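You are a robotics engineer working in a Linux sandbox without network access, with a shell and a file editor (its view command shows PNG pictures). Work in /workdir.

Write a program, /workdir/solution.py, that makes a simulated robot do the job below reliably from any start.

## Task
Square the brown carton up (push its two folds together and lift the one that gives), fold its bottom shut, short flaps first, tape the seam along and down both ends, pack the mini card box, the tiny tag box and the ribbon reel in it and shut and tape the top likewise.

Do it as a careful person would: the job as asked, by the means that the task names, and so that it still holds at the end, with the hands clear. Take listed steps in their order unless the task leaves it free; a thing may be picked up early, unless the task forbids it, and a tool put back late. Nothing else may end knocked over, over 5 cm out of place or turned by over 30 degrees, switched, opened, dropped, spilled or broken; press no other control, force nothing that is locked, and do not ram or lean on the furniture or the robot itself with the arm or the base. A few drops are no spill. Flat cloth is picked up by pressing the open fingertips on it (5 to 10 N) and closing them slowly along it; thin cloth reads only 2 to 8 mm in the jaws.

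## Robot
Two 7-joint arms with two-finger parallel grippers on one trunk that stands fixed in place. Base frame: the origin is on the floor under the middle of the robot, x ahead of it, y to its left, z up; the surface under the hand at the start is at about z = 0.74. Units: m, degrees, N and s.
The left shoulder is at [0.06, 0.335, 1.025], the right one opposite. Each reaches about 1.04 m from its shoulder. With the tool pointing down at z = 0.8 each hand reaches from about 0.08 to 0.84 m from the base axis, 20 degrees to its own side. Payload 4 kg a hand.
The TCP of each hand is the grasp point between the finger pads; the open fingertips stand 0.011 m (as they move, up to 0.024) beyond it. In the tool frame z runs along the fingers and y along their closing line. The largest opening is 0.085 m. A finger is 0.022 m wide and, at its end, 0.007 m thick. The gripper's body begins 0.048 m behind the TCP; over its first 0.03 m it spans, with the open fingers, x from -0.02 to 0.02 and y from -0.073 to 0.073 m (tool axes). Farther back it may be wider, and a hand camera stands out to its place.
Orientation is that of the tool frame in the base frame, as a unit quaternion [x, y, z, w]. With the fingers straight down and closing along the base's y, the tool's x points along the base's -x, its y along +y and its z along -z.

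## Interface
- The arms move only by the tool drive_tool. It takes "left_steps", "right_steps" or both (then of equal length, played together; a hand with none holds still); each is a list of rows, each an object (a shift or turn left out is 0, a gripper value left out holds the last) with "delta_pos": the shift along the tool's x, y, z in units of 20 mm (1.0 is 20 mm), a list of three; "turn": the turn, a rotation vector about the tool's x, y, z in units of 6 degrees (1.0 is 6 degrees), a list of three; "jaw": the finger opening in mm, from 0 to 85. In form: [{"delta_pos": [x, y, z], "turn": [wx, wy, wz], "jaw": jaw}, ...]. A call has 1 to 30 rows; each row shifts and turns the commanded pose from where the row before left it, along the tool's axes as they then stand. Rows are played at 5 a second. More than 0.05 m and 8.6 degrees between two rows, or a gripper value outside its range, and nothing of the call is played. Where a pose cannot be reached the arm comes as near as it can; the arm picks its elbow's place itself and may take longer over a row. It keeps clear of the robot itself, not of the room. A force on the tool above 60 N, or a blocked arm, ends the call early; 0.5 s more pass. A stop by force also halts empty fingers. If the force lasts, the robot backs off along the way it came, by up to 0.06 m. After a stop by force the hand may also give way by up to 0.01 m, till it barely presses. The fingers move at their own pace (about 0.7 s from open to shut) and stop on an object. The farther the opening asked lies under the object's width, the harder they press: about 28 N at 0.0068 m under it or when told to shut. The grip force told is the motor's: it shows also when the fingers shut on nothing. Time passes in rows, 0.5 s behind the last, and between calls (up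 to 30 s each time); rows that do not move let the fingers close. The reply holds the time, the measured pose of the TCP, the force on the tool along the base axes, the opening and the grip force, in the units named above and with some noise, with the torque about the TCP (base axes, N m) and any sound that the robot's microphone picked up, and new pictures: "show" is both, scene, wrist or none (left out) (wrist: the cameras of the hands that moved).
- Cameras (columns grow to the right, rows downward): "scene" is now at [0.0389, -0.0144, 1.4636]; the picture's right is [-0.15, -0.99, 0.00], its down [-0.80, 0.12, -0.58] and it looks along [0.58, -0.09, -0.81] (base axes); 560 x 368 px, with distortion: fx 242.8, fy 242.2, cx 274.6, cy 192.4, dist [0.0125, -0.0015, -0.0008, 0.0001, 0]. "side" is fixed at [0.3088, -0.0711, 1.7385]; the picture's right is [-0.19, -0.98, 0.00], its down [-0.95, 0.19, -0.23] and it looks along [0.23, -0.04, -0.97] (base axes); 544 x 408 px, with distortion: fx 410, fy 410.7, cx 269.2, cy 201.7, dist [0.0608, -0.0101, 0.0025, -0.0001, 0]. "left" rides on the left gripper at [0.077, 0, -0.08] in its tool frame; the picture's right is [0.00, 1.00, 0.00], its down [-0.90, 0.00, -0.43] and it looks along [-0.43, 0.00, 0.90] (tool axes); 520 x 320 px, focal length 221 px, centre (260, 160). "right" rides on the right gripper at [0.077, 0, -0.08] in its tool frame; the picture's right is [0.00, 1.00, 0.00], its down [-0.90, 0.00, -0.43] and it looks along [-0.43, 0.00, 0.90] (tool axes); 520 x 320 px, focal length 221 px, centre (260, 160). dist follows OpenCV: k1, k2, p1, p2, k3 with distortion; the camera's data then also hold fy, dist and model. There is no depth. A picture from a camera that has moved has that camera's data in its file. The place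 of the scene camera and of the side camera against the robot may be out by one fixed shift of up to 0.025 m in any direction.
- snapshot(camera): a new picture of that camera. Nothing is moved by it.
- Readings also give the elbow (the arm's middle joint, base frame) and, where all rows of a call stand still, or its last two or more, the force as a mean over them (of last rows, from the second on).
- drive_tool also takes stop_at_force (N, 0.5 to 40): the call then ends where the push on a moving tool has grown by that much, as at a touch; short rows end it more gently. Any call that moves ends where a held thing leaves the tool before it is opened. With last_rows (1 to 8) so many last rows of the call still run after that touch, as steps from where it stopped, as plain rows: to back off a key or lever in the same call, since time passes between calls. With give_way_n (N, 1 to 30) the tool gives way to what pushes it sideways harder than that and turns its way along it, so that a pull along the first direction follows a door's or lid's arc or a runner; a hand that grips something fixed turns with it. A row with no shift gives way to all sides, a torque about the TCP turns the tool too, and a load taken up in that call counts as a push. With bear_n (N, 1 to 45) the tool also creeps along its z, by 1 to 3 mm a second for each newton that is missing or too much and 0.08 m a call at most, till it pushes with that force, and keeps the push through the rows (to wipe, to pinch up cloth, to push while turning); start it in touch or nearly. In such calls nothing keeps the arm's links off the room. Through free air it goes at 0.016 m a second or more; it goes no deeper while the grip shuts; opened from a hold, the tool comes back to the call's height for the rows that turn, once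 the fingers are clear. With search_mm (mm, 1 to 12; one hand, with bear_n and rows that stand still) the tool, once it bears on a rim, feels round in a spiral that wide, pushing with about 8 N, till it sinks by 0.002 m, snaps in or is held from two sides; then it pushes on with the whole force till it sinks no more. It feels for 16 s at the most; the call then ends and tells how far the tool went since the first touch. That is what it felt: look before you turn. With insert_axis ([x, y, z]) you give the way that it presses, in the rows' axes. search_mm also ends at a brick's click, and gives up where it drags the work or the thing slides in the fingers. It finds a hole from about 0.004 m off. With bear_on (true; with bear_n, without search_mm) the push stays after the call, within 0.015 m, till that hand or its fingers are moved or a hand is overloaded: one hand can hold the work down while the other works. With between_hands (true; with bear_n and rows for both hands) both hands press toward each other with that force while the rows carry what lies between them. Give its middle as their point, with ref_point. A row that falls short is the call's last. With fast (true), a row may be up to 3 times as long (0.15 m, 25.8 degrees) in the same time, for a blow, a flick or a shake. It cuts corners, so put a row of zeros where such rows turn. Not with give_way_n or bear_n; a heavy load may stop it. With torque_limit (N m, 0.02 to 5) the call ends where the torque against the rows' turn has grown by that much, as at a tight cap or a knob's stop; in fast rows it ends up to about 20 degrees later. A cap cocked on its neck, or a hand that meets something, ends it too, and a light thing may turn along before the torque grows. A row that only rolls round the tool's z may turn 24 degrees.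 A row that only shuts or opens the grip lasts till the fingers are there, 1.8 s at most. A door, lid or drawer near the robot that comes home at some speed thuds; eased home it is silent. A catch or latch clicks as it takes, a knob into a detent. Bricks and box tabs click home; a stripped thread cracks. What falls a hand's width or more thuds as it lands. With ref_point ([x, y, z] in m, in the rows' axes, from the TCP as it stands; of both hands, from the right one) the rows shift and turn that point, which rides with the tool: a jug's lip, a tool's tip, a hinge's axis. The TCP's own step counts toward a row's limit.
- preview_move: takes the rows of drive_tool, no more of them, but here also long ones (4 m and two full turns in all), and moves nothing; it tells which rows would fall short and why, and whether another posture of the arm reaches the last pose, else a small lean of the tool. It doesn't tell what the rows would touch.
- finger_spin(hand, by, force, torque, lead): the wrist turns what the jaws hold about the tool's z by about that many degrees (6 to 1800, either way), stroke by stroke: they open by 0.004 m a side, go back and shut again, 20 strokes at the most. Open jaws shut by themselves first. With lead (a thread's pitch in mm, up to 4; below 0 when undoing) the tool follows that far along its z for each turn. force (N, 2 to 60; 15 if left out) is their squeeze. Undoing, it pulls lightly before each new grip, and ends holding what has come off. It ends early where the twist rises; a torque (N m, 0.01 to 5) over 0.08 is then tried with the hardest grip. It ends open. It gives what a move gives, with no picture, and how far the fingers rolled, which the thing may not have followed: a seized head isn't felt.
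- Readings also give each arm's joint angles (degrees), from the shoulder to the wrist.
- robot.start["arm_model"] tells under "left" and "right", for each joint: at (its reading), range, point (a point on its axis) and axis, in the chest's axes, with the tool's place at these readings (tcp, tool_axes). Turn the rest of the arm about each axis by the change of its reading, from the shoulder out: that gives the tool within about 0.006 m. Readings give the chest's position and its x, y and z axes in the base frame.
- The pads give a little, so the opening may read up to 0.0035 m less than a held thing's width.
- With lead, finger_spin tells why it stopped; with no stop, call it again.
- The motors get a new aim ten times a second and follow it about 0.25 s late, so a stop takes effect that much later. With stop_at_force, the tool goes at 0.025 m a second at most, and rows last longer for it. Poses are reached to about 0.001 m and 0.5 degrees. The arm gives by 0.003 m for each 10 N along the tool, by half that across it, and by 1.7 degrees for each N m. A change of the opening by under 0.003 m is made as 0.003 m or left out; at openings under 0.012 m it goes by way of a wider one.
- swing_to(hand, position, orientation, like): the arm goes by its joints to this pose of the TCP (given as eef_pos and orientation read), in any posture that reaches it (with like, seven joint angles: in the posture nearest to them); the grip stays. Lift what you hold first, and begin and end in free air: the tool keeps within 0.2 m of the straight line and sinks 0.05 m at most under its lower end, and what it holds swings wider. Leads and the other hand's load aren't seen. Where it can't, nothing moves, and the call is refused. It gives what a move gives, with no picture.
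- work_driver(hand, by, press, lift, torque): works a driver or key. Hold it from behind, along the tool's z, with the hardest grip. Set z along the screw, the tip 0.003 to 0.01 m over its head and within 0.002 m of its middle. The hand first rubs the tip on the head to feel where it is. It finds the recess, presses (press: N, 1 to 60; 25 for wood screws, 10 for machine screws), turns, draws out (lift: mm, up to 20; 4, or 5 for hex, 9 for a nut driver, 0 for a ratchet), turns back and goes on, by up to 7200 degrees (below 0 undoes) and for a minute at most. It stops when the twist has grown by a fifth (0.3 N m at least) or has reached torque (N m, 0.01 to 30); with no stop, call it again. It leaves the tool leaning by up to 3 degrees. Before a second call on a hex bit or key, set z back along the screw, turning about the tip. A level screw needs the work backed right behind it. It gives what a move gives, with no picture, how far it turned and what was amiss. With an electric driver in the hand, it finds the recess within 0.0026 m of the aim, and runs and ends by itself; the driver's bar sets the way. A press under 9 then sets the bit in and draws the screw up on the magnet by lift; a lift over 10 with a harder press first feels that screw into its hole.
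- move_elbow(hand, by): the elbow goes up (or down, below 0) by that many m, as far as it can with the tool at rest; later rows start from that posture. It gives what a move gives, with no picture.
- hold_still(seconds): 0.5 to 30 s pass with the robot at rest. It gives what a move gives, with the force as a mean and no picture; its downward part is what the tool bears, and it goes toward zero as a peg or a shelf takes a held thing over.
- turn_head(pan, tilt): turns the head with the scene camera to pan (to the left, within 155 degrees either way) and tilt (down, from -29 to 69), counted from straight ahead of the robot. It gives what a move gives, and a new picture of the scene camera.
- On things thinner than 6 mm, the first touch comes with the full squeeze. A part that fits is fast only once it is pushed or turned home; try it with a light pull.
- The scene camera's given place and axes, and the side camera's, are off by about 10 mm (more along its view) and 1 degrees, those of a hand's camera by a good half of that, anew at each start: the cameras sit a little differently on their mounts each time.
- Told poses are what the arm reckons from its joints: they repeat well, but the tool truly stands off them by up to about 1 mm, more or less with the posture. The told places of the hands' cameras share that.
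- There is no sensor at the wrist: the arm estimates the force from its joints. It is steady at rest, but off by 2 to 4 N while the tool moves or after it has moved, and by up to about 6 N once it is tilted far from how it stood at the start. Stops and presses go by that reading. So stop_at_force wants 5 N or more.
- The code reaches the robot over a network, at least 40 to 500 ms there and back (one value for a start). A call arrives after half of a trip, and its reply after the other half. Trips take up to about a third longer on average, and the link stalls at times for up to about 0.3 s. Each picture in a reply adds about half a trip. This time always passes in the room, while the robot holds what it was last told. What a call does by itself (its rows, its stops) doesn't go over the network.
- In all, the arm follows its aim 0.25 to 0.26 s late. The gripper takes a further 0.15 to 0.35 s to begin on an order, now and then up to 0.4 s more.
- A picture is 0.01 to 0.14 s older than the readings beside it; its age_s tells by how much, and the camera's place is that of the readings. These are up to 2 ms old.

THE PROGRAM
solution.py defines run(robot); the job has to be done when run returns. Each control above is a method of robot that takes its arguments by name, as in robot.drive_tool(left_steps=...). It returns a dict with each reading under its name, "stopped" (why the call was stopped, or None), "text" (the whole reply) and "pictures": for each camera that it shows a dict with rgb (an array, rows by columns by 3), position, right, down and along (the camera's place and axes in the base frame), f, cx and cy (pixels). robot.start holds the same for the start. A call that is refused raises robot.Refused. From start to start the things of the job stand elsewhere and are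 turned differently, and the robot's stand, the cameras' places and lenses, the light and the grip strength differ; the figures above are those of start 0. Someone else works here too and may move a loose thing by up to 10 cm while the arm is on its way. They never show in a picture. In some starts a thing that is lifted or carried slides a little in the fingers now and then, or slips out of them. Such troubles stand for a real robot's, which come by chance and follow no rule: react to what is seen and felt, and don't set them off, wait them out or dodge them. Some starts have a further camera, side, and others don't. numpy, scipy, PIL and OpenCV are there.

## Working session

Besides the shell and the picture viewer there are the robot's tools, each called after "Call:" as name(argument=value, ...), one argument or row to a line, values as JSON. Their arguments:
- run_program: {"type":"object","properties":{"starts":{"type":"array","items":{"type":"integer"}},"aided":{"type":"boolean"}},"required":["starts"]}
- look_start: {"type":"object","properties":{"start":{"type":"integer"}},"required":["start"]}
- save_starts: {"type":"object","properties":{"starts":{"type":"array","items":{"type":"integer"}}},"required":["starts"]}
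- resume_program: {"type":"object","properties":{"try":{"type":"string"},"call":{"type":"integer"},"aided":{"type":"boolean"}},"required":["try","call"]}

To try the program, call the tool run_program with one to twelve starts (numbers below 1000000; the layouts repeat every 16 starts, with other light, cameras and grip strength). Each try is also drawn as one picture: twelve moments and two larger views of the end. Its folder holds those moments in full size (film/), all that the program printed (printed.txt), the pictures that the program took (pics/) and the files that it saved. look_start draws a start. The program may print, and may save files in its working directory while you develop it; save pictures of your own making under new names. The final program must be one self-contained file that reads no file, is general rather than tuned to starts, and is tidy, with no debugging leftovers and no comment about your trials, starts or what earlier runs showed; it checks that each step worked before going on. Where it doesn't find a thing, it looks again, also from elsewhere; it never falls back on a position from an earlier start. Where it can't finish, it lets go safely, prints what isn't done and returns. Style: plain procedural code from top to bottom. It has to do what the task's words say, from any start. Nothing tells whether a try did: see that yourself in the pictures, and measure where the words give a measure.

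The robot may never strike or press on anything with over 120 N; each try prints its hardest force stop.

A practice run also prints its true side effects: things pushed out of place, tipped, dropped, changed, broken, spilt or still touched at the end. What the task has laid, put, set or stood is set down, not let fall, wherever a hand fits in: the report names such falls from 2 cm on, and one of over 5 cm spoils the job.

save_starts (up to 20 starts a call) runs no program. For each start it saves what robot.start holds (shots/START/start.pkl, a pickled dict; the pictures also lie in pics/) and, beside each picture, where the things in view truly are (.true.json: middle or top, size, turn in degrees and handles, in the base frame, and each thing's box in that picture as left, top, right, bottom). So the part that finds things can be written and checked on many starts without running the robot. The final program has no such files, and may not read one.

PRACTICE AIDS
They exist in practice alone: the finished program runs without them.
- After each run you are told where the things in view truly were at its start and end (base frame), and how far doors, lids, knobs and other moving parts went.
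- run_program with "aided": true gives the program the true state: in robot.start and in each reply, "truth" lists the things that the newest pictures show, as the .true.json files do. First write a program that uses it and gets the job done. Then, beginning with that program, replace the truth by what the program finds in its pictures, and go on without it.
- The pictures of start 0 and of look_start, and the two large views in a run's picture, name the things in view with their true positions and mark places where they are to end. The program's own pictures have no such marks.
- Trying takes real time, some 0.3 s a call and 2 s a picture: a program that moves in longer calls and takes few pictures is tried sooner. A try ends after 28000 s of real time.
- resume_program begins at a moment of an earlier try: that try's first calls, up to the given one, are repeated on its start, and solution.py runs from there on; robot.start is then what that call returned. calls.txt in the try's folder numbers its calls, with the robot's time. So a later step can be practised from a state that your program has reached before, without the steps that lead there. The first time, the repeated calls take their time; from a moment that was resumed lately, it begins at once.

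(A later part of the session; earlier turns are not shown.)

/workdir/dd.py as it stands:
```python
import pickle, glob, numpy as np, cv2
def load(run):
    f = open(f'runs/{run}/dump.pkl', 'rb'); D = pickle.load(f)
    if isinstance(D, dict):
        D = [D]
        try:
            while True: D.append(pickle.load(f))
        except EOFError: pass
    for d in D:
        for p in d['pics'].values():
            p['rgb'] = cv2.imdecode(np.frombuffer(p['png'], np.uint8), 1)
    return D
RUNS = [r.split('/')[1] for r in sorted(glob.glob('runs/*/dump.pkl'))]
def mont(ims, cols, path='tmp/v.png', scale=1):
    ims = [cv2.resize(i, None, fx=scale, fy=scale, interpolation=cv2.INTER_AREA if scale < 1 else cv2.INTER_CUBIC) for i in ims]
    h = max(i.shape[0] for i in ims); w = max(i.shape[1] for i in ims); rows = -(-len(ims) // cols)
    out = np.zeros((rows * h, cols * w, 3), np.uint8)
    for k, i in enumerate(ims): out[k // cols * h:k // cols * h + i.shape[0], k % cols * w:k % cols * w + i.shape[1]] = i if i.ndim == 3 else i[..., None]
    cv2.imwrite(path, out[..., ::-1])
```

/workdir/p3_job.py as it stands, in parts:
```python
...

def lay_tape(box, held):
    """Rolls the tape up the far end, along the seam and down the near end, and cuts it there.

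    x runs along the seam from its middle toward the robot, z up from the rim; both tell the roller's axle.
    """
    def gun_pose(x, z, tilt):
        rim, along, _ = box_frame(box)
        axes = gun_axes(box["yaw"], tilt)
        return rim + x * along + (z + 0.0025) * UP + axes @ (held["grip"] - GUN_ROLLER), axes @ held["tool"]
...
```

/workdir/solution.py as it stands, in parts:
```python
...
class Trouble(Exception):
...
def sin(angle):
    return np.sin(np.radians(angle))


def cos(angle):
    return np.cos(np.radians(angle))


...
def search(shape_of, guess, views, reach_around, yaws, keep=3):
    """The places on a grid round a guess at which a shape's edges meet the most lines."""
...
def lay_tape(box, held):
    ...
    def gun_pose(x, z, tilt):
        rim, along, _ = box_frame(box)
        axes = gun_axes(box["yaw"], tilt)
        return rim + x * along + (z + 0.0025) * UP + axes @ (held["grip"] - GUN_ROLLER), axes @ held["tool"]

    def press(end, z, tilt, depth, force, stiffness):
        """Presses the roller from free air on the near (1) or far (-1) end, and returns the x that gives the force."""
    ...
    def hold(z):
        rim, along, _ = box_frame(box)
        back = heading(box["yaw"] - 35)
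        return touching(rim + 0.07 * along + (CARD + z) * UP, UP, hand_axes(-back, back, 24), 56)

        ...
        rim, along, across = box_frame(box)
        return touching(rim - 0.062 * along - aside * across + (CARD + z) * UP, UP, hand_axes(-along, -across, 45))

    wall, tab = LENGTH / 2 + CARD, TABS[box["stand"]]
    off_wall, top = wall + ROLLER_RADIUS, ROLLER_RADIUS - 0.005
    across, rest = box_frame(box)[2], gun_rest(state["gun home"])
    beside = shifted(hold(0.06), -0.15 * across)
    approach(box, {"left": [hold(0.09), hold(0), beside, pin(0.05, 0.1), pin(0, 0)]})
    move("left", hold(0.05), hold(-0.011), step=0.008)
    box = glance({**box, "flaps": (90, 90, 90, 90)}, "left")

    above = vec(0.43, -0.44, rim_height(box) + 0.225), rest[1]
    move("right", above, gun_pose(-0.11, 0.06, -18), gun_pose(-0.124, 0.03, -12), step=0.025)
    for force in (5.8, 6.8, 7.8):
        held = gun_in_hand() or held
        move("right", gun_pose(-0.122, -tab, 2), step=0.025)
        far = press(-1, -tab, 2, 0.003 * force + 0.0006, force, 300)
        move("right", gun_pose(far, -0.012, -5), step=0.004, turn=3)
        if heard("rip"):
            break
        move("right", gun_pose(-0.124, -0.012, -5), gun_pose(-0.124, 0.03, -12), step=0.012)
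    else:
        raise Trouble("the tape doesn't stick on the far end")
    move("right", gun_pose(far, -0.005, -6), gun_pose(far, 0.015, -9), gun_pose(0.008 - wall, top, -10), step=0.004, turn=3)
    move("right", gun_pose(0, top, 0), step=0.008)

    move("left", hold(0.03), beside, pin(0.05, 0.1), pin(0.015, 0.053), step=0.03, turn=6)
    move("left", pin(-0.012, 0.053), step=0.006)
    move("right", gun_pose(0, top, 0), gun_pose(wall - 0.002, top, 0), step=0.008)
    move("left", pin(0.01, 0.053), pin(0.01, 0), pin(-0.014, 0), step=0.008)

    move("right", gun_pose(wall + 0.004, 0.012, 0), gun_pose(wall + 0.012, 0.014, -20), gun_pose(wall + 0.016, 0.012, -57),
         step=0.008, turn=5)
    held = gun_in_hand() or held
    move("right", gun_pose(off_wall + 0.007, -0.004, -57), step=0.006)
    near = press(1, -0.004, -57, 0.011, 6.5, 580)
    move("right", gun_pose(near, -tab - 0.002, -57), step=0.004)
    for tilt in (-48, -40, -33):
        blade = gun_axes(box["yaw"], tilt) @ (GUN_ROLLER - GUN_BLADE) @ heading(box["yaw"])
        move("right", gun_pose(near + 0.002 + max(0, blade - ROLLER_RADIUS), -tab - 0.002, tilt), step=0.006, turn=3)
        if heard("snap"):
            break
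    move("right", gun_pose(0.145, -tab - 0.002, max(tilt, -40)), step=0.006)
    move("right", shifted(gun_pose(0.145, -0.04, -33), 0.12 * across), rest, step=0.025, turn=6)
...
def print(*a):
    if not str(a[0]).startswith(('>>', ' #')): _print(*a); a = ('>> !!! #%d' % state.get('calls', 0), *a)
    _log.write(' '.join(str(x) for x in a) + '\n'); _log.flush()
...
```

Call:
run_program(
  starts=[400,401,403,404,405,406,407,408,410,413],
  aided=true,
)

```text
start 400: the program ran to its end; ended at 1559 s after 529 calls; force stops 0; side effects: none; picture: runs/055_start400/film.png
truly, at the start (base frame, m): brown carton middle [0.481, -0.077, 0.742], turned -83.0 degrees; mini card box middle [0.633, 0.079, 0.756], turned 9.0 degrees; brown carton inside top [0.442, -0.082, 0.811], turned -83.0 degrees; tiny tag box middle [0.503, 0.1, 0.754], turned 144.0 degrees; ribbon reel middle [0.764, 0.078, 0.753], turned -167.0 degrees; brown carton back wall middle [0.497, -0.211, 0.75], turned to 178.0 degrees (shut 90.0, open 0.0); brown carton back top flap middle [0.576, -0.202, 0.75], turned to 0.0 degrees (shut 90.0, open 0.0); brown carton back bottom flap middle [0.417, -0.221, 0.75], turned to 0.0 degrees (shut 90.0, open 0.0); brown carton front top flap middle [0.56, -0.068, 0.742], turned to 0.0 degrees (shut 90.0, open 0.0); brown carton left wall middle [0.478, -0.05, 0.748], turned to 2.0 degrees (shut 90.0, open 0.0); brown carton left top flap middle [0.553, -0.041, 0.748], turned to 0.0 degrees (shut 90.0, open 0.0); brown carton front bottom flap middle [0.401, -0.087, 0.742], turned to 0.0 degrees (shut 90.0, open 0.0); brown carton left bottom flap middle [0.402, -0.059, 0.748], turned to 0.0 degrees (shut 90.0, open 0.0);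 red tape gun middle [0.538, -0.52, 0.769], turned 5.0 degrees; carton leaflet middle [0.878, -0.221, 0.873], turned -81.0 degrees
truly, at the end (base frame, m): brown carton middle [0.467, -0.139, 0.787], turned 26.0 degrees; mini card box middle [0.562, -0.179, 0.763], turned 117.0 degrees; brown carton inside top [0.497, -0.202, 0.748], turned 26.0 degrees; tiny tag box middle [0.442, -0.237, 0.761], turned 119.0 degrees; ribbon reel middle [0.502, -0.21, 0.757], turned 179.0 degrees; red tape gun middle [0.543, -0.518, 0.769], turned 5.0 degrees
truly, parts that move: brown carton back wall turns from 90 (shut) to 0 (open) degrees: 178 at the start, 45 to 178 on the way, 91.6 at the end; brown carton back top flap turns from 90 (shut) to 0 (open) degrees: 0 at the start, -50.5 to 90.3 on the way, 90.2 at the end; brown carton back bottom flap turns from 90 (shut) to 0 (open) degrees: 0 at the start, -1.2 to 90.4 on the way, 90 at the end; brown carton front top flap turns from 90 (shut) to 0 (open) degrees: 0 at the start, -43.8 to 90.4 on the way, 90.4 at the end; brown carton left wall turns from 90 (shut) to 0 (open) degrees: 2 at the start, 2 to 135 on the way, 88.4 at the end; brown carton left top flap turns from 90 (shut) to 0 (open) degrees: 0 at the start, 0 to 140.8 on the way, 90 at the end; brown carton front bottom flap turns from 90 (shut) to 0 (open) degrees: 0 at the start, -1.5 to 90.4 on the way, 90 at the end; brown carton left bottom flap turns from 90 (shut) to 0 (open) degrees: 0 at the start, 0 to 144.9 on the way, 89.7 at the end
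pack: forced drop

start 401: the program ran to its end; ended at 1751 s after 624 calls; force stops 0; side effects: none; picture: runs/055_start401/film.png
truly, at the start (base frame, m): brown carton middle [0.572, -0.017, 0.742], turned -87.0 degrees; mini card box middle [0.491, 0.164, 0.756], turned 138.0 degrees; brown carton inside top [0.532, -0.019, 0.811], turned -87.0 degrees; tiny tag box middle [0.384, 0.0, 0.754], turned 97.0 degrees; ribbon reel middle [0.677, 0.122, 0.753], turned 163.0 degrees; brown carton back bottom flap middle [0.499, -0.156, 0.75], turned to 0.0 degrees (shut 90.0, open 0.0); brown carton back wall middle [0.579, -0.151, 0.75], turned to 178.0 degrees (shut 90.0, open 0.0); brown carton left bottom flap middle [0.494, 0.007, 0.748], turned to 0.0 degrees (shut 90.0, open 0.0); brown carton left wall middle [0.57, 0.011, 0.748], turned to 2.0 degrees (shut 90.0, open 0.0); brown carton back top flap middle [0.659, -0.147, 0.75], turned to 0.0 degrees (shut 90.0, open 0.0); brown carton front bottom flap middle [0.492, -0.021, 0.742], turned to 0.0 degrees (shut 90.0, open 0.0); brown carton left top flap middle [0.647, 0.015, 0.748], turned to 0.0 degrees (shut 90.0, open 0.0); brown carton front top flap middle [0.652, -0.012, 0.742], turned to 0.0 degrees (shut 90.0, open 0.0); red tape gun middle [0.539, -0.456, 0.769], turned -25.0 degrees; carton leaflet middle [0.872, -0.04, 0.873], turned -103.0 degrees
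truly, at the end (base frame, m): brown carton middle [0.469, -0.137, 0.787], turned 27.0 degrees; mini card box middle [0.564, -0.174, 0.763], turned 118.0 degrees; brown carton inside top [0.501, -0.198, 0.748], turned 27.0 degrees; tiny tag box middle [0.449, -0.234, 0.761], turned 119.0 degrees; ribbon reel middle [0.506, -0.206, 0.757], turned 137.0 degrees; red tape gun middle [0.547, -0.459, 0.769], turned -25.0 degrees
truly, parts that move: brown carton back bottom flap turns from 90 (shut) to 0 (open) degrees: 0 at the start, -2.5 to 90.6 on the way, 90 at the end; brown carton back wall turns from 90 (shut) to 0 (open) degrees: 178 at the start, 45 to 178 on the way, 91.6 at the end; brown carton left bottom flap turns from 90 (shut) to 0 (open) degrees: 0 at the start, 0 to 152.7 on the way, 89.7 at the end; brown carton left wall turns from 90 (shut) to 0 (open) degrees: 2 at the start, 2 to 135 on the way, 88.4 at the end; brown carton back top flap turns from 90 (shut) to 0 (open) degrees: 0 at the start, -51.2 to 90.3 on the way, 90.2 at the end; brown carton front bottom flap turns from 90 (shut) to 0 (open) degrees: 0 at the start, -1.5 to 90.5 on the way, 90 at the end; brown carton left top flap turns from 90 (shut) to 0 (open) degrees: 0 at the start, 0 to 141.1 on the way, 90 at the end; brown carton front top flap turns from 90 (shut) to 0 (open) degrees: 0 at the start, -44.5 to 90.4 on the way, 90.4 at the end
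pack: forced drop
pack: the fingers didn't close on the tiny tag box
pack: forced drop

start 403: the program ran to its end; ended at 1619 s after 553 calls; force stops 0; side effects: none; picture: runs/055_start403/film.png
truly, at the start (base frame, m): brown carton middle [0.522, -0.14, 0.742], turned -103.0 degrees; mini card box middle [0.583, 0.125, 0.756], turned -124.0 degrees; brown carton inside top [0.483, -0.132, 0.811], turned -103.0 degrees; tiny tag box middle [0.589, 0.014, 0.754], turned 173.0 degrees; ribbon reel middle [0.68, 0.147, 0.753], turned 22.0 degrees; brown carton back wall middle [0.492, -0.272, 0.75], turned to 178.0 degrees (shut 90.0, open 0.0); brown carton back bottom flap middle [0.414, -0.254, 0.75], turned to 0.0 degrees (shut 90.0, open 0.0); brown carton back top flap middle [0.57, -0.29, 0.75], turned to 0.0 degrees (shut 90.0, open 0.0); brown carton front bottom flap middle [0.444, -0.122, 0.742], turned to 0.0 degrees (shut 90.0, open 0.0); brown carton left wall middle [0.528, -0.113, 0.748], turned to 2.0 degrees (shut 90.0, open 0.0); red tape gun middle [0.511, -0.479, 0.769], turned 0.0 degrees; brown carton left bottom flap middle [0.454, -0.096, 0.748], turned to 0.0 degrees (shut 90.0, open 0.0); brown carton front top flap middle [0.6, -0.158, 0.742], turned to 0.0 degrees (shut 90.0, open 0.0); brown carton left top flap middle [0.602, -0.13, 0.748], turned to 0.0 degrees (shut 90.0, open 0.0); carton leaflet middle [0.836, -0.19, 0.873], turned -90.0 degrees
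truly, at the end (base frame, m): brown carton middle [0.457, -0.146, 0.787], turned 27.0 degrees; mini card box middle [0.552, -0.183, 0.763], turned -61.0 degrees; brown carton inside top [0.489, -0.207, 0.748], turned 27.0 degrees; tiny tag box middle [0.435, -0.245, 0.761], turned -58.0 degrees; ribbon reel middle [0.494, -0.214, 0.756], turned 0.0 degrees; red tape gun middle [0.519, -0.484, 0.769], turned 1.0 degrees
truly, parts that move: brown carton back wall turns from 90 (shut) to 0 (open) degrees: 178 at the start, 45 to 178 on the way, 91.6 at the end; brown carton back bottom flap turns from 90 (shut) to 0 (open) degrees: 0 at the start, -1.5 to 90.4 on the way, 90 at the end; brown carton back top flap turns from 90 (shut) to 0 (open) degrees: 0 at the start, -51.4 to 90.3 on the way, 90.2 at the end; brown carton front bottom flap turns from 90 (shut) to 0 (open) degrees: 0 at the start, -1.5 to 90.4 on the way, 90 at the end; brown carton left wall turns from 90 (shut) to 0 (open) degrees: 2 at the start, 2 to 135 on the way, 88.4 at the end; brown carton left bottom flap turns from 90 (shut) to 0 (open) degrees: 0 at the start, 0 to 150 on the way, 89.7 at the end; brown carton front top flap turns from 90 (shut) to 0 (open) degrees: 0 at the start, -44.8 to 90.4 on the way, 90.4 at the end; brown carton left top flap turns from 90 (shut) to 0 (open) degrees: 0 at the start, 0 to 140.7 on the way, 90 at the end
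pack: forced drop

start 404: the program ran to its end; ended at 1438 s after 321 calls; force stops 0; side effects: carton front top is still touched; picture: runs/055_start404/film.png
truly, at the start (base frame, m): brown carton middle [0.496, -0.151, 0.742], turned -90.0 degrees; mini card box middle [0.635, 0.071, 0.756], turned 21.0 degrees; brown carton inside top [0.456, -0.151, 0.811], turned -90.0 degrees; tiny tag box middle [0.327, 0.001, 0.754], turned -179.0 degrees; ribbon reel middle [0.493, 0.04, 0.753], turned -120.0 degrees; red tape gun middle [0.448, -0.507, 0.769], turned 23.0 degrees; brown carton back wall middle [0.496, -0.286, 0.75], turned to 178.0 degrees (shut 90.0, open 0.0); brown carton back bottom flap middle [0.416, -0.286, 0.75], turned to 0.0 degrees (shut 90.0, open 0.0); brown carton back top flap middle [0.576, -0.286, 0.75], turned to 0.0 degrees (shut 90.0, open 0.0); brown carton front bottom flap middle [0.416, -0.151, 0.742], turned to 0.0 degrees (shut 90.0, open 0.0); brown carton front top flap middle [0.576, -0.151, 0.742], turned to 0.0 degrees (shut 90.0, open 0.0); brown carton left wall middle [0.496, -0.123, 0.748], turned to 2.0 degrees (shut 90.0, open 0.0); brown carton left bottom flap middle [0.419, -0.123, 0.748], turned to 0.0 degrees (shut 90.0, open 0.0); brown carton left top flap middle [0.572, -0.123, 0.748], turned to 0.0 degrees (shut 90.0, open 0.0); carton leaflet middle [0.823, -0.16, 0.873], turned -88.0 degrees
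truly, at the end (base frame, m): brown carton middle [0.218, -0.281, 0.854], turned -150.0 degrees; mini card box middle [0.635, 0.071, 0.756], turned 21.0 degrees; brown carton inside top [0.252, -0.341, 0.894], turned -150.0 degrees; tiny tag box middle [0.327, 0.001, 0.754], turned -179.0 degrees; ribbon reel middle [0.493, 0.04, 0.753], turned -120.0 degrees; brown carton back bottom flap middle [0.27, -0.371, 0.902], turned to 85.3 degrees (shut 90.0, open 0.0); brown carton back wall middle [0.287, -0.401, 0.854], turned to 89.5 degrees (shut 90.0, open 0.0); brown carton right bottom flap middle [0.198, -0.371, 0.892], turned to 95.9 degrees (shut 90.0, open 0.0); brown carton left bottom flap middle [0.307, -0.31, 0.894], turned to 92.3 degrees (shut 90.0, open 0.0); red tape gun middle [0.453, -0.507, 0.769], turned 23.0 degrees; brown carton front bottom flap middle [0.235, -0.311, 0.903], turned to 84.7 degrees (shut 90.0, open 0.0); brown carton right wall middle [0.168, -0.389, 0.854], turned to 90.5 degrees (shut 90.0, open 0.0); brown carton back top flap middle [0.287, -0.401, 0.774], turned to 0.7 degrees (shut 90.0, open 0.0); brown carton left wall middle [0.337, -0.293, 0.854], turned to 90.5 degrees (shut 90.0, open 0.0); brown carton right top flap middle [0.168, -0.389, 0.778], turned to 0.0 degrees (shut 90.0, open 0.0); brown carton left top flap middle [0.337, -0.293, 0.778], turned to -0.0 degrees (shut 90.0, open 0.0)
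truly, parts that move: brown carton back wall turns from 90 (shut) to 0 (open) degrees: 178 at the start, 45 to 178 on the way, 89.5 at the end; brown carton back bottom flap turns from 90 (shut) to 0 (open) degrees: 0 at the start, -2.4 to 90.5 on the way, 85.3 at the end; brown carton back top flap turns from 90 (shut) to 0 (open) degrees: 0 at the start, -0.4 to 3.1 on the way, 0.7 at the end; brown carton front bottom flap turns from 90 (shut) to 0 (open) degrees: 0 at the start, -1.5 to 90.4 on the way, 84.7 at the end; brown carton front top flap turns from 90 (shut) to 0 (open) degrees: 0 at the start, -0.4 to 2.8 on the way, 0.1 at the end; brown carton left wall turns from 90 (shut) to 0 (open) degrees: 2 at the start, 2 to 135 on the way, 90.5 at the end; brown carton left bottom flap turns from 90 (shut) to 0 (open) degrees: 0 at the start, 0 to 153.9 on the way, 92.3 at the end; brown carton left top flap turns from 90 (shut) to 0 (open) degrees: 0 at the start, 0 to 0 on the way, -0 at the end
tape_seam: the carton can't be made out
tape_seam: the carton can't be made out
tape_seam: the carton can't be made out
tape_seam: the carton can't be made out
tape_seam: the carton can't be made out
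tape_seam: the carton can't be made out
tape_seam: the carton can't be made out
Given up: tape_seam failed 7 times. Not done: shut and tape its bottom, pack the three things, shut and tape its top.

start 405: the program ran to its end; ended at 1515 s after 541 calls; force stops 0; side effects: none; picture: runs/055_start405/film.png
truly, at the start (base frame, m): brown carton middle [0.559, -0.2, 0.742], turned -96.0 degrees; mini card box middle [0.574, 0.035, 0.756], turned 119.0 degrees; brown carton inside top [0.519, -0.195, 0.811], turned -96.0 degrees; tiny tag box middle [0.694, 0.056, 0.754], turned -52.0 degrees; ribbon reel middle [0.376, -0.049, 0.753], turned -87.0 degrees; red tape gun middle [0.552, -0.499, 0.769], turned -16.0 degrees; brown carton back wall middle [0.545, -0.334, 0.75], turned to 178.0 degrees (shut 90.0, open 0.0); brown carton back bottom flap middle [0.465, -0.325, 0.75], turned to 0.0 degrees (shut 90.0, open 0.0); brown carton back top flap middle [0.624, -0.342, 0.75], turned to 0.0 degrees (shut 90.0, open 0.0); brown carton front bottom flap middle [0.479, -0.191, 0.742], turned to 0.0 degrees (shut 90.0, open 0.0); brown carton front top flap middle [0.638, -0.208, 0.742], turned to 0.0 degrees (shut 90.0, open 0.0); brown carton left wall middle [0.562, -0.172, 0.748], turned to 2.0 degrees (shut 90.0, open 0.0); brown carton left bottom flap middle [0.486, -0.164, 0.748], turned to 0.0 degrees (shut 90.0, open 0.0); brown carton left top flap middle [0.637, -0.18, 0.748], turned to 0.0 degrees (shut 90.0, open 0.0)
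truly, at the end (base frame, m): brown carton middle [0.461, -0.146, 0.787], turned 27.0 degrees; mini card box middle [0.555, -0.184, 0.763], turned 118.0 degrees; brown carton inside top [0.492, -0.207, 0.748], turned 27.0 degrees; tiny tag box middle [0.437, -0.246, 0.761], turned -61.0 degrees; ribbon reel middle [0.497, -0.214, 0.756], turned -92.0 degrees; red tape gun middle [0.556, -0.504, 0.769], turned -17.0 degrees
truly, parts that move: brown carton back wall turns from 90 (shut) to 0 (open) degrees: 178 at the start, 45 to 178 on the way, 91.5 at the end; brown carton back bottom flap turns from 90 (shut) to 0 (open) degrees: 0 at the start, -1.5 to 90.4 on the way, 90 at the end; brown carton back top flap turns from 90 (shut) to 0 (open) degrees: 0 at the start, -50.8 to 90.4 on the way, 90.2 at the end; brown carton front bottom flap turns from 90 (shut) to 0 (open) degrees: 0 at the start, -1.5 to 90.4 on the way, 90 at the end; brown carton front top flap turns from 90 (shut) to 0 (open) degrees: 0 at the start, -44.9 to 90.4 on the way, 90.4 at the end; brown carton left wall turns from 90 (shut) to 0 (open) degrees: 2 at the start, 2 to 135 on the way, 88.5 at the end; brown carton left bottom flap turns from 90 (shut) to 0 (open) degrees: 0 at the start, 0 to 147.7 on the way, 89.7 at the end; brown carton left top flap turns from 90 (shut) to 0 (open) degrees: 0 at the start, 0 to 140.8 on the way, 90 at the end

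start 406: the program ran to its end; ended at 1501 s after 492 calls; force stops 0; side effects: none; picture: runs/055_start406/film.png
truly, at the start (base frame, m): mini card box middle [0.501, 0.018, 0.756], turned 145.0 degrees; brown carton inside top [0.485, -0.21, 0.811], turned -106.0 degrees; tiny tag box middle [0.38, -0.046, 0.754], turned 50.0 degrees; ribbon reel middle [0.638, -0.084, 0.753], turned 81.0 degrees; brown carton back top flap middle [0.563, -0.372, 0.75], turned to 0.0 degrees (shut 90.0, open 0.0); brown carton back wall middle [0.486, -0.35, 0.75], turned to 178.0 degrees (shut 90.0, open 0.0); red tape gun middle [0.612, -0.534, 0.769], turned -2.0 degrees; brown carton back bottom flap middle [0.409, -0.329, 0.75], turned to 0.0 degrees (shut 90.0, open 0.0); brown carton front top flap middle [0.6, -0.243, 0.742], turned to 0.0 degrees (shut 90.0, open 0.0); brown carton left top flap middle [0.604, -0.215, 0.748], turned to 0.0 degrees (shut 90.0, open 0.0); brown carton left wall middle [0.531, -0.194, 0.748], turned to 2.0 degrees (shut 90.0, open 0.0); brown carton front bottom flap middle [0.446, -0.199, 0.742], turned to 0.0 degrees (shut 90.0, open 0.0); brown carton left bottom flap middle [0.457, -0.173, 0.748], turned to 0.0 degrees (shut 90.0, open 0.0); carton leaflet middle [0.868, -0.227, 0.873], turned -80.0 degrees
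truly, at the end (base frame, m): brown carton middle [0.463, -0.145, 0.787], turned 27.0 degrees; mini card box middle [0.558, -0.184, 0.763], turned 117.0 degrees; brown carton inside top [0.494, -0.207, 0.748], turned 27.0 degrees; tiny tag box middle [0.44, -0.245, 0.761], turned 119.0 degrees; ribbon reel middle [0.498, -0.214, 0.756], turned 68.0 degrees; red tape gun middle [0.617, -0.535, 0.769], turned -2.0 degrees
truly, parts that move: brown carton back top flap turns from 90 (shut) to 0 (open) degrees: 0 at the start, -50.1 to 90.4 on the way, 90.2 at the end; brown carton back wall turns from 90 (shut) to 0 (open) degrees: 178 at the start, 45.2 to 178 on the way, 91.5 at the end; brown carton back bottom flap turns from 90 (shut) to 0 (open) degrees: 0 at the start, -0.9 to 90.4 on the way, 90 at the end; brown carton front top flap turns from 90 (shut) to 0 (open) degrees: 0 at the start, -45.4 to 90.4 on the way, 90.4 at the end; brown carton left top flap turns from 90 (shut) to 0 (open) degrees: 0 at the start, 0 to 140.8 on the way, 90 at the end; brown carton left wall turns from 90 (shut) to 0 (open) degrees: 2 at the start, 2 to 134.8 on the way, 88.5 at the end; brown carton front bottom flap turns from 90 (shut) to 0 (open) degrees: 0 at the start, -1.5 to 90.4 on the way, 90 at the end; brown carton left bottom flap turns from 90 (shut) to 0 (open) degrees: 0 at the start, 0 to 142.7 on the way, 89.7 at the end

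start 407: the program ran to its end; ended at 1694 s after 623 calls; force stops 0; side effects: none; picture: runs/055_start407/film.png
truly, at the start (base frame, m): brown carton middle [0.41, -0.111, 0.742], turned -85.0 degrees; mini card box middle [0.454, 0.067, 0.756], turned 16.0 degrees; brown carton inside top [0.371, -0.114, 0.811], turned -85.0 degrees; tiny tag box middle [0.328, 0.102, 0.754], turned 166.0 degrees; ribbon reel middle [0.526, 0.162, 0.753], turned -142.0 degrees; brown carton back top flap middle [0.503, -0.237, 0.75], turned to 0.0 degrees (shut 90.0, open 0.0); brown carton back wall middle [0.423, -0.245, 0.75], turned to 178.0 degrees (shut 90.0, open 0.0); red tape gun middle [0.411, -0.478, 0.769], turned -19.0 degrees; brown carton back bottom flap middle [0.344, -0.252, 0.75], turned to 0.0 degrees (shut 90.0, open 0.0); brown carton front top flap middle [0.49, -0.103, 0.742], turned to 0.0 degrees (shut 90.0, open 0.0); brown carton left top flap middle [0.484, -0.076, 0.748], turned to 0.0 degrees (shut 90.0, open 0.0); carton leaflet middle [0.699, -0.041, 0.873], turned -94.0 degrees; brown carton left wall middle [0.408, -0.083, 0.748], turned to 2.0 degrees (shut 90.0, open 0.0); brown carton front bottom flap middle [0.331, -0.118, 0.742], turned to 0.0 degrees (shut 90.0, open 0.0); brown carton left bottom flap middle [0.332, -0.09, 0.748], turned to 0.0 degrees (shut 90.0, open 0.0)
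truly, at the end (base frame, m): brown carton middle [0.426, -0.05, 0.787], turned 35.0 degrees; mini card box middle [0.527, -0.073, 0.763], turned 127.0 degrees; brown carton inside top [0.465, -0.106, 0.748], turned 35.0 degrees; tiny tag box middle [0.415, -0.154, 0.761], turned 127.0 degrees; ribbon reel middle [0.463, 0.142, 0.766], turned -85.0 degrees; red tape gun middle [0.413, -0.48, 0.769], turned -18.0 degrees; brown carton front top flap middle [0.419, -0.04, 0.865], turned to -20.4 degrees (shut 90.0, open 0.0); yellow t-shirt middle [0.614, -0.717, 0.777], its own corners (two of the hem, then the upper outer ends) [[0.628, -0.765, 0.745], [0.568, -0.748, 0.746], [0.527, -0.719, 0.745], [0.627, -0.682, 0.746]], the middle of its top edge [0.568, -0.735, 0.791], 18% lying open; t-shirt basket middle [0.602, -0.72, 0.772], turned 0.0 degrees
truly, parts that move: brown carton back top flap turns from 90 (shut) to 0 (open) degrees: 0 at the start, -51 to 3.6 on the way, -25.8 at the end; brown carton back wall turns from 90 (shut) to 0 (open) degrees: 178 at the start, 45 to 178 on the way, 91.7 at the end; brown carton back bottom flap turns from 90 (shut) to 0 (open) degrees: 0 at the start, -0.4 to 90.4 on the way, 89.9 at the end; brown carton front top flap turns from 90 (shut) to 0 (open) degrees: 0 at the start, -44.7 to 3.1 on the way, -20.4 at the end; brown carton left top flap turns from 90 (shut) to 0 (open) degrees: 0 at the start, 0 to 0 on the way, -0 at the end; brown carton left wall turns from 90 (shut) to 0 (open) degrees: 2 at the start, 2 to 135 on the way, 88.3 at the end; brown carton front bottom flap turns from 90 (shut) to 0 (open) degrees: 0 at the start, -1.5 to 90.4 on the way, 90.2 at the end; brown carton left bottom flap turns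 from 90 (shut) to 0 (open) degrees: 0 at the start, 0 to 140.9 on the way, 89.9 at the end
tape_seam: the tape gun has slipped out of the fingers
tape_seam: the fingers met something over the tape gun
tape_seam: the fingers met something over the tape gun
pack: the ribbon reel has been moved
pack: the ribbon reel is nowhere to be seen
pack: the ribbon reel has been moved
pack: the ribbon reel has been moved
pack: the ribbon reel has been moved
pack: the ribbon reel has been moved
pack: the ribbon reel has been moved
Given up: pack failed 7 times. Not done: pack the three things, shut and tape its top.

start 408: the program ran to its end; ended at 96 s after 31 calls; force stops 0; side effects: none; picture: runs/055_start408/film.png
truly, at the start (base frame, m): brown carton middle [0.427, 0.005, 0.742], turned -97.0 degrees; mini card box middle [0.566, 0.169, 0.756], turned -73.0 degrees; brown carton inside top [0.388, 0.01, 0.811], turned -97.0 degrees; tiny tag box middle [0.295, 0.215, 0.754], turned 57.0 degrees; ribbon reel middle [0.29, 0.118, 0.753], turned -162.0 degrees; brown carton back wall middle [0.411, -0.129, 0.75], turned to 178.0 degrees (shut 90.0, open 0.0); brown carton back top flap middle [0.49, -0.139, 0.75], turned to 0.0 degrees (shut 90.0, open 0.0); brown carton back bottom flap middle [0.331, -0.12, 0.75], turned to 0.0 degrees (shut 90.0, open 0.0); brown carton front top flap middle [0.506, -0.005, 0.742], turned to 0.0 degrees (shut 90.0, open 0.0); red tape gun middle [0.497, -0.329, 0.769], turned 17.0 degrees; brown carton left wall middle [0.43, 0.032, 0.748], turned to 2.0 degrees (shut 90.0, open 0.0); brown carton left top flap middle [0.506, 0.023, 0.748], turned to 0.0 degrees (shut 90.0, open 0.0); brown carton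 front bottom flap middle [0.347, 0.014, 0.742], turned to 0.0 degrees (shut 90.0, open 0.0); brown carton left bottom flap middle [0.355, 0.041, 0.748], turned to 0.0 degrees (shut 90.0, open 0.0)
truly, at the end (base frame, m): mini card box middle [0.566, 0.169, 0.756], turned -73.0 degrees; brown carton inside top [0.388, 0.01, 0.811], turned -97.0 degrees; tiny tag box middle [0.295, 0.215, 0.754], turned 57.0 degrees; ribbon reel middle [0.29, 0.118, 0.753], turned -162.0 degrees; brown carton left bottom flap middle [0.355, 0.041, 0.748], turned to 0.0 degrees (shut 90.0, open 0.0); brown carton left wall middle [0.43, 0.032, 0.748], turned to 2.0 degrees (shut 90.0, open 0.0); yellow t-shirt middle [0.664, -0.667, 0.777], its own corners (two of the hem, then the upper outer ends) [[0.678, -0.716, 0.745], [0.618, -0.698, 0.746], [0.577, -0.669, 0.745], [0.677, -0.632, 0.746]], the middle of its top edge [0.618, -0.685, 0.791], 18% lying open; t-shirt basket middle [0.652, -0.67, 0.772], turned 0.0 degrees
truly, parts that move: brown carton back wall turns from 90 (shut) to 0 (open) degrees: 178 at the start, 178 to 178 on the way, 178 at the end; brown carton back top flap turns from 90 (shut) to 0 (open) degrees: 0 at the start, 0 to 0 on the way, 0 at the end; brown carton back bottom flap turns from 90 (shut) to 0 (open) degrees: 0 at the start, 0 to 0 on the way, 0 at the end; brown carton front top flap turns from 90 (shut) to 0 (open) degrees: 0 at the start, 0 to 0 on the way, 0 at the end; brown carton left wall turns from 90 (shut) to 0 (open) degrees: 2 at the start, 2 to 2 on the way, 2 at the end; brown carton left top flap turns from 90 (shut) to 0 (open) degrees: 0 at the start, 0 to 0 on the way, 0 at the end; brown carton front bottom flap turns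 from 90 (shut) to 0 (open) degrees: 0 at the start, 0 to 0 on the way, 0 at the end; brown carton left bottom flap turns from 90 (shut) to 0 (open) degrees: 0 at the start, 0 to 0 on the way, 0 at the end
Given up: 'carton leaflet'. Not done: square the carton up, shut and tape its bottom, pack the three things, shut and tape its top.

start 410: the program ran to its end; ended at 1671 s after 504 calls; force stops 0; side effects: none; picture: runs/055_start410/film.png
truly, at the start (base frame, m): brown carton middle [0.35, -0.141, 0.742], turned -105.0 degrees; mini card box middle [0.457, 0.054, 0.756], turned 99.0 degrees; brown carton inside top [0.311, -0.131, 0.811], turned -105.0 degrees; tiny tag box middle [0.327, 0.035, 0.754], turned 113.0 degrees; ribbon reel middle [0.627, 0.104, 0.753], turned 5.0 degrees; brown carton back top flap middle [0.393, -0.291, 0.75], turned to 0.0 degrees (shut 90.0, open 0.0); brown carton back wall middle [0.316, -0.271, 0.75], turned to 178.0 degrees (shut 90.0, open 0.0); red tape gun middle [0.402, -0.506, 0.769], turned 13.0 degrees; brown carton front top flap middle [0.427, -0.161, 0.742], turned to 0.0 degrees (shut 90.0, open 0.0); brown carton left top flap middle [0.43, -0.133, 0.748], turned to 0.0 degrees (shut 90.0, open 0.0); carton leaflet middle [0.702, -0.199, 0.873], turned -85.0 degrees; brown carton left wall middle [0.357, -0.114, 0.748], turned to 2.0 degrees (shut 90.0, open 0.0); brown carton back bottom flap middle [0.238, -0.251, 0.75], turned to 0.0 degrees (shut 90.0, open 0.0); brown carton left bottom flap middle [0.283, -0.095, 0.748], turned to 0.0 degrees (shut 90.0, open 0.0); brown carton front bottom flap middle [0.272, -0.12, 0.742], turned to 0.0 degrees (shut 90.0, open 0.0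)
truly, at the end (base frame, m): brown carton middle [0.399, -0.086, 0.787], turned 31.0 degrees; mini card box middle [0.496, -0.117, 0.763], turned 121.0 degrees; brown carton inside top [0.434, -0.145, 0.748], turned 31.0 degrees; tiny tag box middle [0.382, -0.187, 0.761], turned 122.0 degrees; ribbon reel middle [0.439, -0.153, 0.757], turned -14.0 degrees; red tape gun middle [0.41, -0.503, 0.769], turned 14.0 degrees; yellow t-shirt middle [0.614, -0.767, 0.777], its own corners (two of the hem, then the upper outer ends) [[0.628, -0.815, 0.745], [0.568, -0.798, 0.746], [0.527, -0.769, 0.745], [0.627, -0.732, 0.746]], the middle of its top edge [0.568, -0.785, 0.791], 18% lying open; t-shirt basket middle [0.602, -0.77, 0.772], turned 0.0 degrees
truly, parts that move: brown carton back top flap turns from 90 (shut) to 0 (open) degrees: 0 at the start, -50.8 to 90.4 on the way, 90.2 at the end; brown carton back wall turns from 90 (shut) to 0 (open) degrees: 178 at the start, 45 to 178 on the way, 91.2 at the end; brown carton front top flap turns from 90 (shut) to 0 (open) degrees: 0 at the start, -44.7 to 90.4 on the way, 90.4 at the end; brown carton left top flap turns from 90 (shut) to 0 (open) degrees: 0 at the start, 0 to 140.8 on the way, 90 at the end; brown carton left wall turns from 90 (shut) to 0 (open) degrees: 2 at the start, 2 to 135 on the way, 88.8 at the end; brown carton back bottom flap turns from 90 (shut) to 0 (open) degrees: 0 at the start, -0.4 to 90.4 on the way, 90 at the end; brown carton left bottom flap turns from 90 (shut) to 0 (open) degrees: 0 at the start, 0 to 141.4 on the way, 89.7 at the end; brown carton front bottom flap turns from 90 (shut) to 0 (open) degrees: 0 at the start, -1.5 to 90.5 on the way, 90 at the end

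start 413: the program ran to its end; ended at 1787 s after 543 calls; force stops 0; side effects: none; picture: runs/055_start413/film.png
truly, at the start (base frame, m): brown carton middle [0.512, -0.137, 0.742], turned -98.0 degrees; mini card box middle [0.558, 0.03, 0.756], turned 176.0 degrees; brown carton inside top [0.473, -0.131, 0.811], turned -98.0 degrees; tiny tag box middle [0.43, 0.05, 0.754], turned -133.0 degrees; ribbon reel middle [0.703, 0.001, 0.753], turned 137.0 degrees; brown carton back wall middle [0.493, -0.27, 0.75], turned to 178.0 degrees (shut 90.0, open 0.0); brown carton back top flap middle [0.572, -0.282, 0.75], turned to 0.0 degrees (shut 90.0, open 0.0); red tape gun middle [0.534, -0.513, 0.769], turned 1.0 degrees; brown carton back bottom flap middle [0.414, -0.259, 0.75], turned to 0.0 degrees (shut 90.0, open 0.0); brown carton front top flap middle [0.591, -0.148, 0.742], turned to 0.0 degrees (shut 90.0, open 0.0); brown carton left wall middle [0.516, -0.109, 0.748], turned to 2.0 degrees (shut 90.0, open 0.0); brown carton front bottom flap middle [0.433, -0.125, 0.742], turned to 0.0 degrees (shut 90.0, open 0.0); brown carton left top flap middle [0.591, -0.12, 0.748], turned to 0.0 degrees (shut 90.0, open 0.0); brown carton left bottom flap middle [0.44, -0.099, 0.748], turned to 0.0 degrees (shut 90.0, open 0.0)
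truly, at the end (base frame, m): brown carton middle [0.472, -0.139, 0.787], turned 26.0 degrees; mini card box middle [0.566, -0.178, 0.763], turned -63.0 degrees; brown carton inside top [0.503, -0.201, 0.748], turned 26.0 degrees; tiny tag box middle [0.449, -0.235, 0.761], turned -60.0 degrees; ribbon reel middle [0.507, -0.209, 0.756], turned 126.0 degrees; red tape gun middle [0.541, -0.512, 0.769], turned 2.0 degrees
truly, parts that move: brown carton back wall turns from 90 (shut) to 0 (open) degrees: 178 at the start, 45 to 178 on the way, 91.4 at the end; brown carton back top flap turns from 90 (shut) to 0 (open) degrees: 0 at the start, -51.3 to 90.3 on the way, 90.2 at the end; brown carton back bottom flap turns from 90 (shut) to 0 (open) degrees: 0 at the start, -0.2 to 90.4 on the way, 90 at the end; brown carton front top flap turns from 90 (shut) to 0 (open) degrees: 0 at the start, -45.1 to 90.4 on the way, 90.4 at the end; brown carton left wall turns from 90 (shut) to 0 (open) degrees: 2 at the start, 2 to 135 on the way, 88.6 at the end; brown carton front bottom flap turns from 90 (shut) to 0 (open) degrees: 0 at the start, -1.5 to 90.4 on the way, 90 at the end; brown carton left top flap turns from 90 (shut) to 0 (open) degrees: 0 at the start, 0 to 140.9 on the way, 90 at the end; brown carton left bottom flap turns from 90 (shut) to 0 (open) degrees: 0 at the start, 0 to 139 on the way, 89.7 at the end
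pack: forced drop
pack: forced drop
pack: forced drop
```

```bash
cd /workdir; f=runs/055_start404/log.txt; n=$(grep -n '>> tab' $f | head -1 | cut -d: -f1); sed -n "$((n-2)),$((n+62))p" $f | grep -v -E 'swing|reach' | sed -E 's/ q \[.*//; s/  +/ /g; s/\[ /[/g; s/lay_tape//; s/ # TEXT heard:/ =>/; s/ t[0-9]+ / /' | cut -c1-100 | tr '\n' ';' | sed 's/; #/\n#/g' | head -32
```

```text
 #209 .take_gun:1707 r [0.448 -0.48 1.03 ] e [-1 0 0] 0.5 F [1 5 -5] T [-0.3 0.3 -0.1] g22.1;>> #210 held s0.37 [-60. -17. -6.] 32 e [-0. 2. -0.];>> tab inverted 0.058;>> glance  here 171/436 there 171/436 d [-1 0] 0.3 e [0 -1]
#215 .lay_tape:1772 l [0.435 -0.24 0.924] e [1 -1 10] 0.5 F [0 2 14] T [0.1 -0.1 0.1] g57.8;>> glance  here 101/421 there 101/421 d [0 -1] 0.5 e [0 -1]
#219 .lay_tape:1776 r [0.597 -0.158 1.136] e [0 1 0] 0.2 F [1 6 -4] T [-0.6 0.5 0.3] g22.1;>> #220 held s0.38 [-60. -17. -6.] 32 e [-2. 2. -0.]
#221 .lay_tape:1779 r [0.641 -0.139 1.044] e [0 0 0] 0.2 F [0 6 -4] T [-0.5 0.3 0.3] g22.1
#222 .lay_tape:1780 r [0.617 -0.15 1.045] e [2 1 1] 2.0 F [6 8 -4] T [-0.1 -0.4 0.5] g22.1;>> press 4.4
#223 .lay_tape:1780 r [0.615 -0.151 1.046] e [3 1 1] 2.3 F [7 9 -3] T [-0.2 -0.3 0.6] g22.1;>> press 4.3
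#224 .lay_tape:1780 r [0.612 -0.153 1.046] e [3 1 1] 2.4 F [7 8 -4] T [0. -0.3 0.6] g22.4;>> press 4.6
#225 .lay_tape:1781 r [0.588 -0.164 1.094] e [2 0 1] 1.8 F [5 7 -4] T [0. -0.6 0.2] g22.4; => rip, rip
#226 .lay_tape:1787 r [0.574 -0.17 1.113] e [0 0 0] 0.5 F [3 6 -4] T [-0.3 0.2 0.4] g22.1
#227 .lay_tape:1788 r [0.525 -0.193 1.112] e [1 -1 1] 1.6 F [6 8 0] T [-0.3 -0.3 0.6] g22.8; => rip
#228 .lay_tape:1790 l [0.525 -0.128 0.934] e [0 -1 -4] 0.4 F [0 1 1] T [0.1 -0.1 0.1] g0.0
#229 .lay_tape:1791 l [0.525 -0.127 0.908] e [0 0 -3] 0.3 F [1 0 2] T [0.2 -0.1 0.2] g0.0
#230 .lay_tape:1792 r [0.436 -0.232 1.111] e [0 0 0] 0.1 F [2 7 -4] T [-0.4 0.5 0.5] g22.1
#231 .lay_tape:1793 l [0.548 -0.176 0.906] e [1 -1 -4] 0.3 F [0 0 0] T [-0.1 -0.2 0.1] g0.0
#232 .lay_tape:1795 r [0.252 -0.316 1.052] e [1 0 0] 0.2 F [2 6 -2] T [-0.6 0.4 0.1] g22.1;>> #233 held s0.39 [-60. -17. -7.] 31 e [-1. 3. -0.]
#234 .lay_tape:1798 r [0.248 -0.317 1.036] e [0 -1 0] 0.3 F [2 7 -4] T [-0.5 0.5 0.4] g22.1
#235 .lay_tape:1799 r [0.265 -0.309 1.035] e [0 0 -1] 0.3 F [2 6 -4] T [-0.7 0.6 0.1] g22.1; => snap;>> press 1.2
#236 .lay_tape:1799 r [0.268 -0.308 1.036] e [0 0 0] 0.3 F [2 6 -4] T [-0.6 0.5 -0.1] g22.1;>> press 0.5
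#237 .lay_tape:1799 r [0.272 -0.306 1.036] e [0 0 0] 0.3 F [2 6 -3] T [-0.7 0.4 -0.1] g22.1;>> press 0.5
#238 .lay_tape:1800 r [0.274 -0.306 0.982] e [2 0 2] 1.2 F [4 6 3] T [-0.2 0.1 0.2] g22.1
#239 .lay_tape:1803 r [0.293 -0.296 1.002] e [2 0 0] 0.5 F [2 5 -3] T [-0.7 0.4 0.1] g22.1
#240 .lay_tape:1803 r [0.313 -0.286 1.018] e [1 1 0] 0.4 F [1 6 -3] T [-0.7 0.4 0. ] g22.1
#241 .lay_tape:1803 r [0.331 -0.279 1.03 ] e [1 1 0] 0.3 F [1 5 -6] T [-0.4 0.6 0. ] g22.1
#242 .lay_tape:1806 r [0.287 -0.299 1.03 ] e [1 0 0] 0.1 F [2 6 -3] T [-0.5 0.6 0.1] g22.1
#243 .lay_tape:1807 r [0.451 -0.479 1.031] e [2 1 0] 0.4 F [2 5 -5] T [-0.4 0.4 0.2] g22.1
#244 .lay_tape:1808 l [0.506 -0.084 1.02 ] e [0 0 -3] 0.3 F [0 1 0] T [-0.1 -0.2 -0.1] g0.0
#245 .put_gun_back:1714 r [0.44 -0.529 0.921] e [1 0 0] 0.3 F [0 0 -5] T [-0.2 0.3 0. ] g22.1
#246 .put_gun_back:1715 r [0.41 -0.543 0.77 ] e [3 0 1] 0.9 F [0 0 -2] T [-0.3 -0.3 0.1] g21.5
#247 put_gun_back.let_go.set_jaws:331 r [0.409 -0.543 0.77 ] e [2 0 1] 0.1 F [1 0 -2] T [-0.1 0.2 0
#249 .put_gun_back:1717 r [0.41 -0.543 0.888] e [3 0 1] 0.3 F [0 1 -1] T [-0.1 0.1 -0. ] g50.5;>> #252 tape gun s0.39 m0.71 [0.455 -0.506] y24 r[0. 0.] e [2 1] 1;>> box lost [0.05 0.07 0.09 0.07 0.07 0.08];>> !!! #262 tape_seam: the carton can't be made out;>> box lost [0.05 0.06 0.09 0.07 0.07 0.08];
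```

```bash
cd /workdir && cat > sl.py <<'EOF'
import re,sys,glob,numpy as np
def arr(l,k): return np.array(re.search(k+r' \[([^]]*)\]',l).group(1).split(),float)
for f in sorted(sum([glob.glob('runs/%s_*/log.txt'%a) for a in sys.argv[1:]],[])):
    src=open(f.replace('log.txt','solution.py')).read().split('\n')
    ln=lambda s:[i+1 for i,l in enumerate(src) if s in l][0]
    H,P,U,T,N=ln('hold(0.05), hold('),ln('far = press('),ln('gun_pose(far, -0.012'),ln('gun_pose(0.008 - wall'),ln('near = press(')
    out=[];cur=None
    for l in open(f):
        m=re.search(r'lay_tape:(\d+) ',l); n=int(m.group(1)) if m else 0
        if n==H: cur={'h':arr(l,' F')[2],'p':[],'n':[],'k':'p'}
        if cur is None: continue
        if n==P: cur['g']=float(re.search(r' g([\d.]+)',l).group(1)); cur['a']=float(re.search(r'\] ([\d.]+) F',l).group(1))
        if n==N: cur['k']='n'
        if l.startswith('>> press'): cur[cur['k']].append(l.split()[2])
        if n==T: cur['top']=arr(l,' e')[2]
        if re.match(r'>> #\d+ t\d+ box',l) or 'box lost' in l:
            if 'top' in cur:
                d=arr(l,' d') if ' d [' in l else np.zeros(2); y=np.radians(float(re.search(r' y(\d+)',l).group(1))) if ' d [' in l else 0
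                out.append('h%d %s g%.1f a%.1f t%d n%s d%+d'%(cur['h'],'/'.join(cur['p']),cur['g'],cur['a'],cur['top'],cur['n'][-1],d@(np.cos(y),np.sin(y))))
            cur=None
    print(f[14:17],' | '.join(out))
EOF
python3 sl.py 054 055
```

```text
320 h12 5.0 g22.8 a2.3 t3 n5.0 d-1 | h12 5.8 g22.8 a2.3 t3 n6.0 d+0
321 h11 6.1 g22.9 a2.5 t3 n4.9 d-7 | h14 6.7/5.2 g22.9 a2.0 t3 n5.9 d+0
323 h12 5.7 g22.8 a2.3 t4 n5.6 d+2 | h13 5.7 g22.8 a2.6 t3 n6.1 d+0
324 h12 6.3 g22.3 a3.0 t3 n6.4 d-1 | h12 6.1 g22.0 a2.8 t1 n6.3 d+0
325 h12 6.3 g22.1 a2.8 t3 n6.0 d-1 | h12 7.7/6.6 g22.1 a2.4 t3 n6.4 d-7
326 h11 6.7/5.8 g22.4 a2.5 t3 n5.9 d+0 | h11 6.4 g22.4 a2.9 t2 n6.8 d+1
327 h10 7.2/5.9 g22.0 a2.3 t3 n6.8 d+1 | h10 7.3/6.0 g22.4 a2.3 t2 n6.7 d+2
328 h15 5.6 g22.7 a2.6 t3 n5.2 d-1 | h15 6.7/5.9 g22.7 a2.1 t3 n7.1 d+0
329 h12 7.8/7.0/5.8 g22.1 a2.1 t3 n6.4 d+3 | h12 6.8/5.1 g22.1 a2.2 t2 n6.0 d+4
330 h16 6.4 g22.1 a2.8 t4 n7.0 d+2 | h17 7.0/6.4 g22.4 a2.4 t3 n7.0 d+1
331 h11 7.1/5.6 g21.9 a2.3 t3 n7.0 d+1 | h10 7.7/5.9 g21.9 a2.4 t2 n6.2 d-1
332 h12 7.2/5.5 g22.8 a2.0 t3 n6.1 d-4 | h15 6.4 g22.8 a2.8 t4 n5.7 d-5
400 h11 5.4 g22.8 a2.3 t4 n5.7 d+0 | h11 5.5 g22.8 a2.5 t3 n5.9 d+0
401 h12 4.5/4.8/5.1 g22.0 a2.8 t1 n6.0 d+3 | h16 6.5 g22.5 a2.9 t2 n6.1 d-1
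403 h11 5.7 g22.0 a2.6 t2 n7.0 d+3 | h12 6.6 g22.0 a2.8 t3 n7.2 d+3
404 h14 4.4/4.3/4.6 g22.4 a2.4 t0 n0.5 d+0
405 h13 6.6 g21.8 a2.6 t4 n5.9 d+0 | h13 7.1/4.5/6.5 g21.8 a3.1 t3 n5.6 d+1
406 h11 6.9/5.5 g22.0 a2.4 t4 n6.0 d+0 | h12 6.5 g22.0 a2.9 t2 n5.7 d+1
407 h12 7.0/5.9 g22.0 a2.3 t3 n6.1 d+1
408 
410 h13 5.3 g22.4 a2.3 t3 n5.8 d+2 | h13 5.7 g22.8 a2.8 t3 n5.8 d+0
413 h14 5.0 g22.7 a2.4 t3 n5.4 d-2 | h13 5.6 g23.2 a2.2 t4 n5.2 d-4
```

```bash
cd /workdir && grep -E '>> #[0-9]+ t[0-9]+ box|>> ==' runs/055_start404/log.txt | sed -E 's/  +/ /g; s/\[ /[/g' | cut -c1-150 | sed -n '7,14p'; python3 - <<'EOF'
from dd import *
D=load('055_start404'); E=load('055_start403')
g=[d for d in D if d['tag']=='glance' and 'lay_tape' in d['where']][-1]; h=[d for d in D if d['tag']=='held']
g2=[d for d in E if d['tag']=='glance' and 'lay_tape' in d['where']][1]
print([ (d['call'],d['truth']['brown carton']['centre'],d['truth']['brown carton']['yaw']) for d in [g]+h])
mont([g['pics']['left']['rgb'],g2['pics']['left']['rgb'],h[1]['pics']['right']['rgb'],h[2]['pics']['right']['rgb']],2)
EOF
```

```text
>> #115 t423 box inv [0.5 -0.211] y203 a89 [-2 1 -1 0] s0.24 d [4 0] -1 | e [2 -1] -1 0 
>> == #115 t423 fold_flaps
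>> #128 t482 box inv [0.501 -0.198] y200 a88 [88 80 -1 -3] s0.28 d [1 13] -3 | e [0 1] -1 0 lb=85 rb=97
>> #144 t545 box inv [0.498 -0.187] y195 a87 [90 90 0 -4] s0.27 d [-3 11] -5 | e [1 2] -0 0 lb=96 rb=97
>> #164 t615 box inv [0.497 -0.184] y195 a88 [91 88 84 -4] s0.25 d [-1 3] -0 | e [1 2] -0 0 fb=53 ft=2 lb=93 rb=97
>> #183 t686 box inv [0.497 -0.185] y194 a88 [83 87 50 51] s0.26 (s0 0.22) d [0 -1] -0 | e [1 0] -1 1 bb=53 bt=2 fb=53 lb=93 rb=97
>> == #183 t686 tape_seam
>> #200 t737 box inv [0.496 -0.211] y204 a88 [81 86 50 51] s0.29 d [0 0] -0 | e [1 0] -1 1 bb=53 fb=53 lb=93 rb=97
[(217, [0.47, -0.147, 0.854], -155.0), (210, [0.469, -0.146, 0.854], -155.0), (220, [0.471, -0.148, 0.854], -156.0), (233, [0.275, -0.245, 0.854], -156.0)]
```

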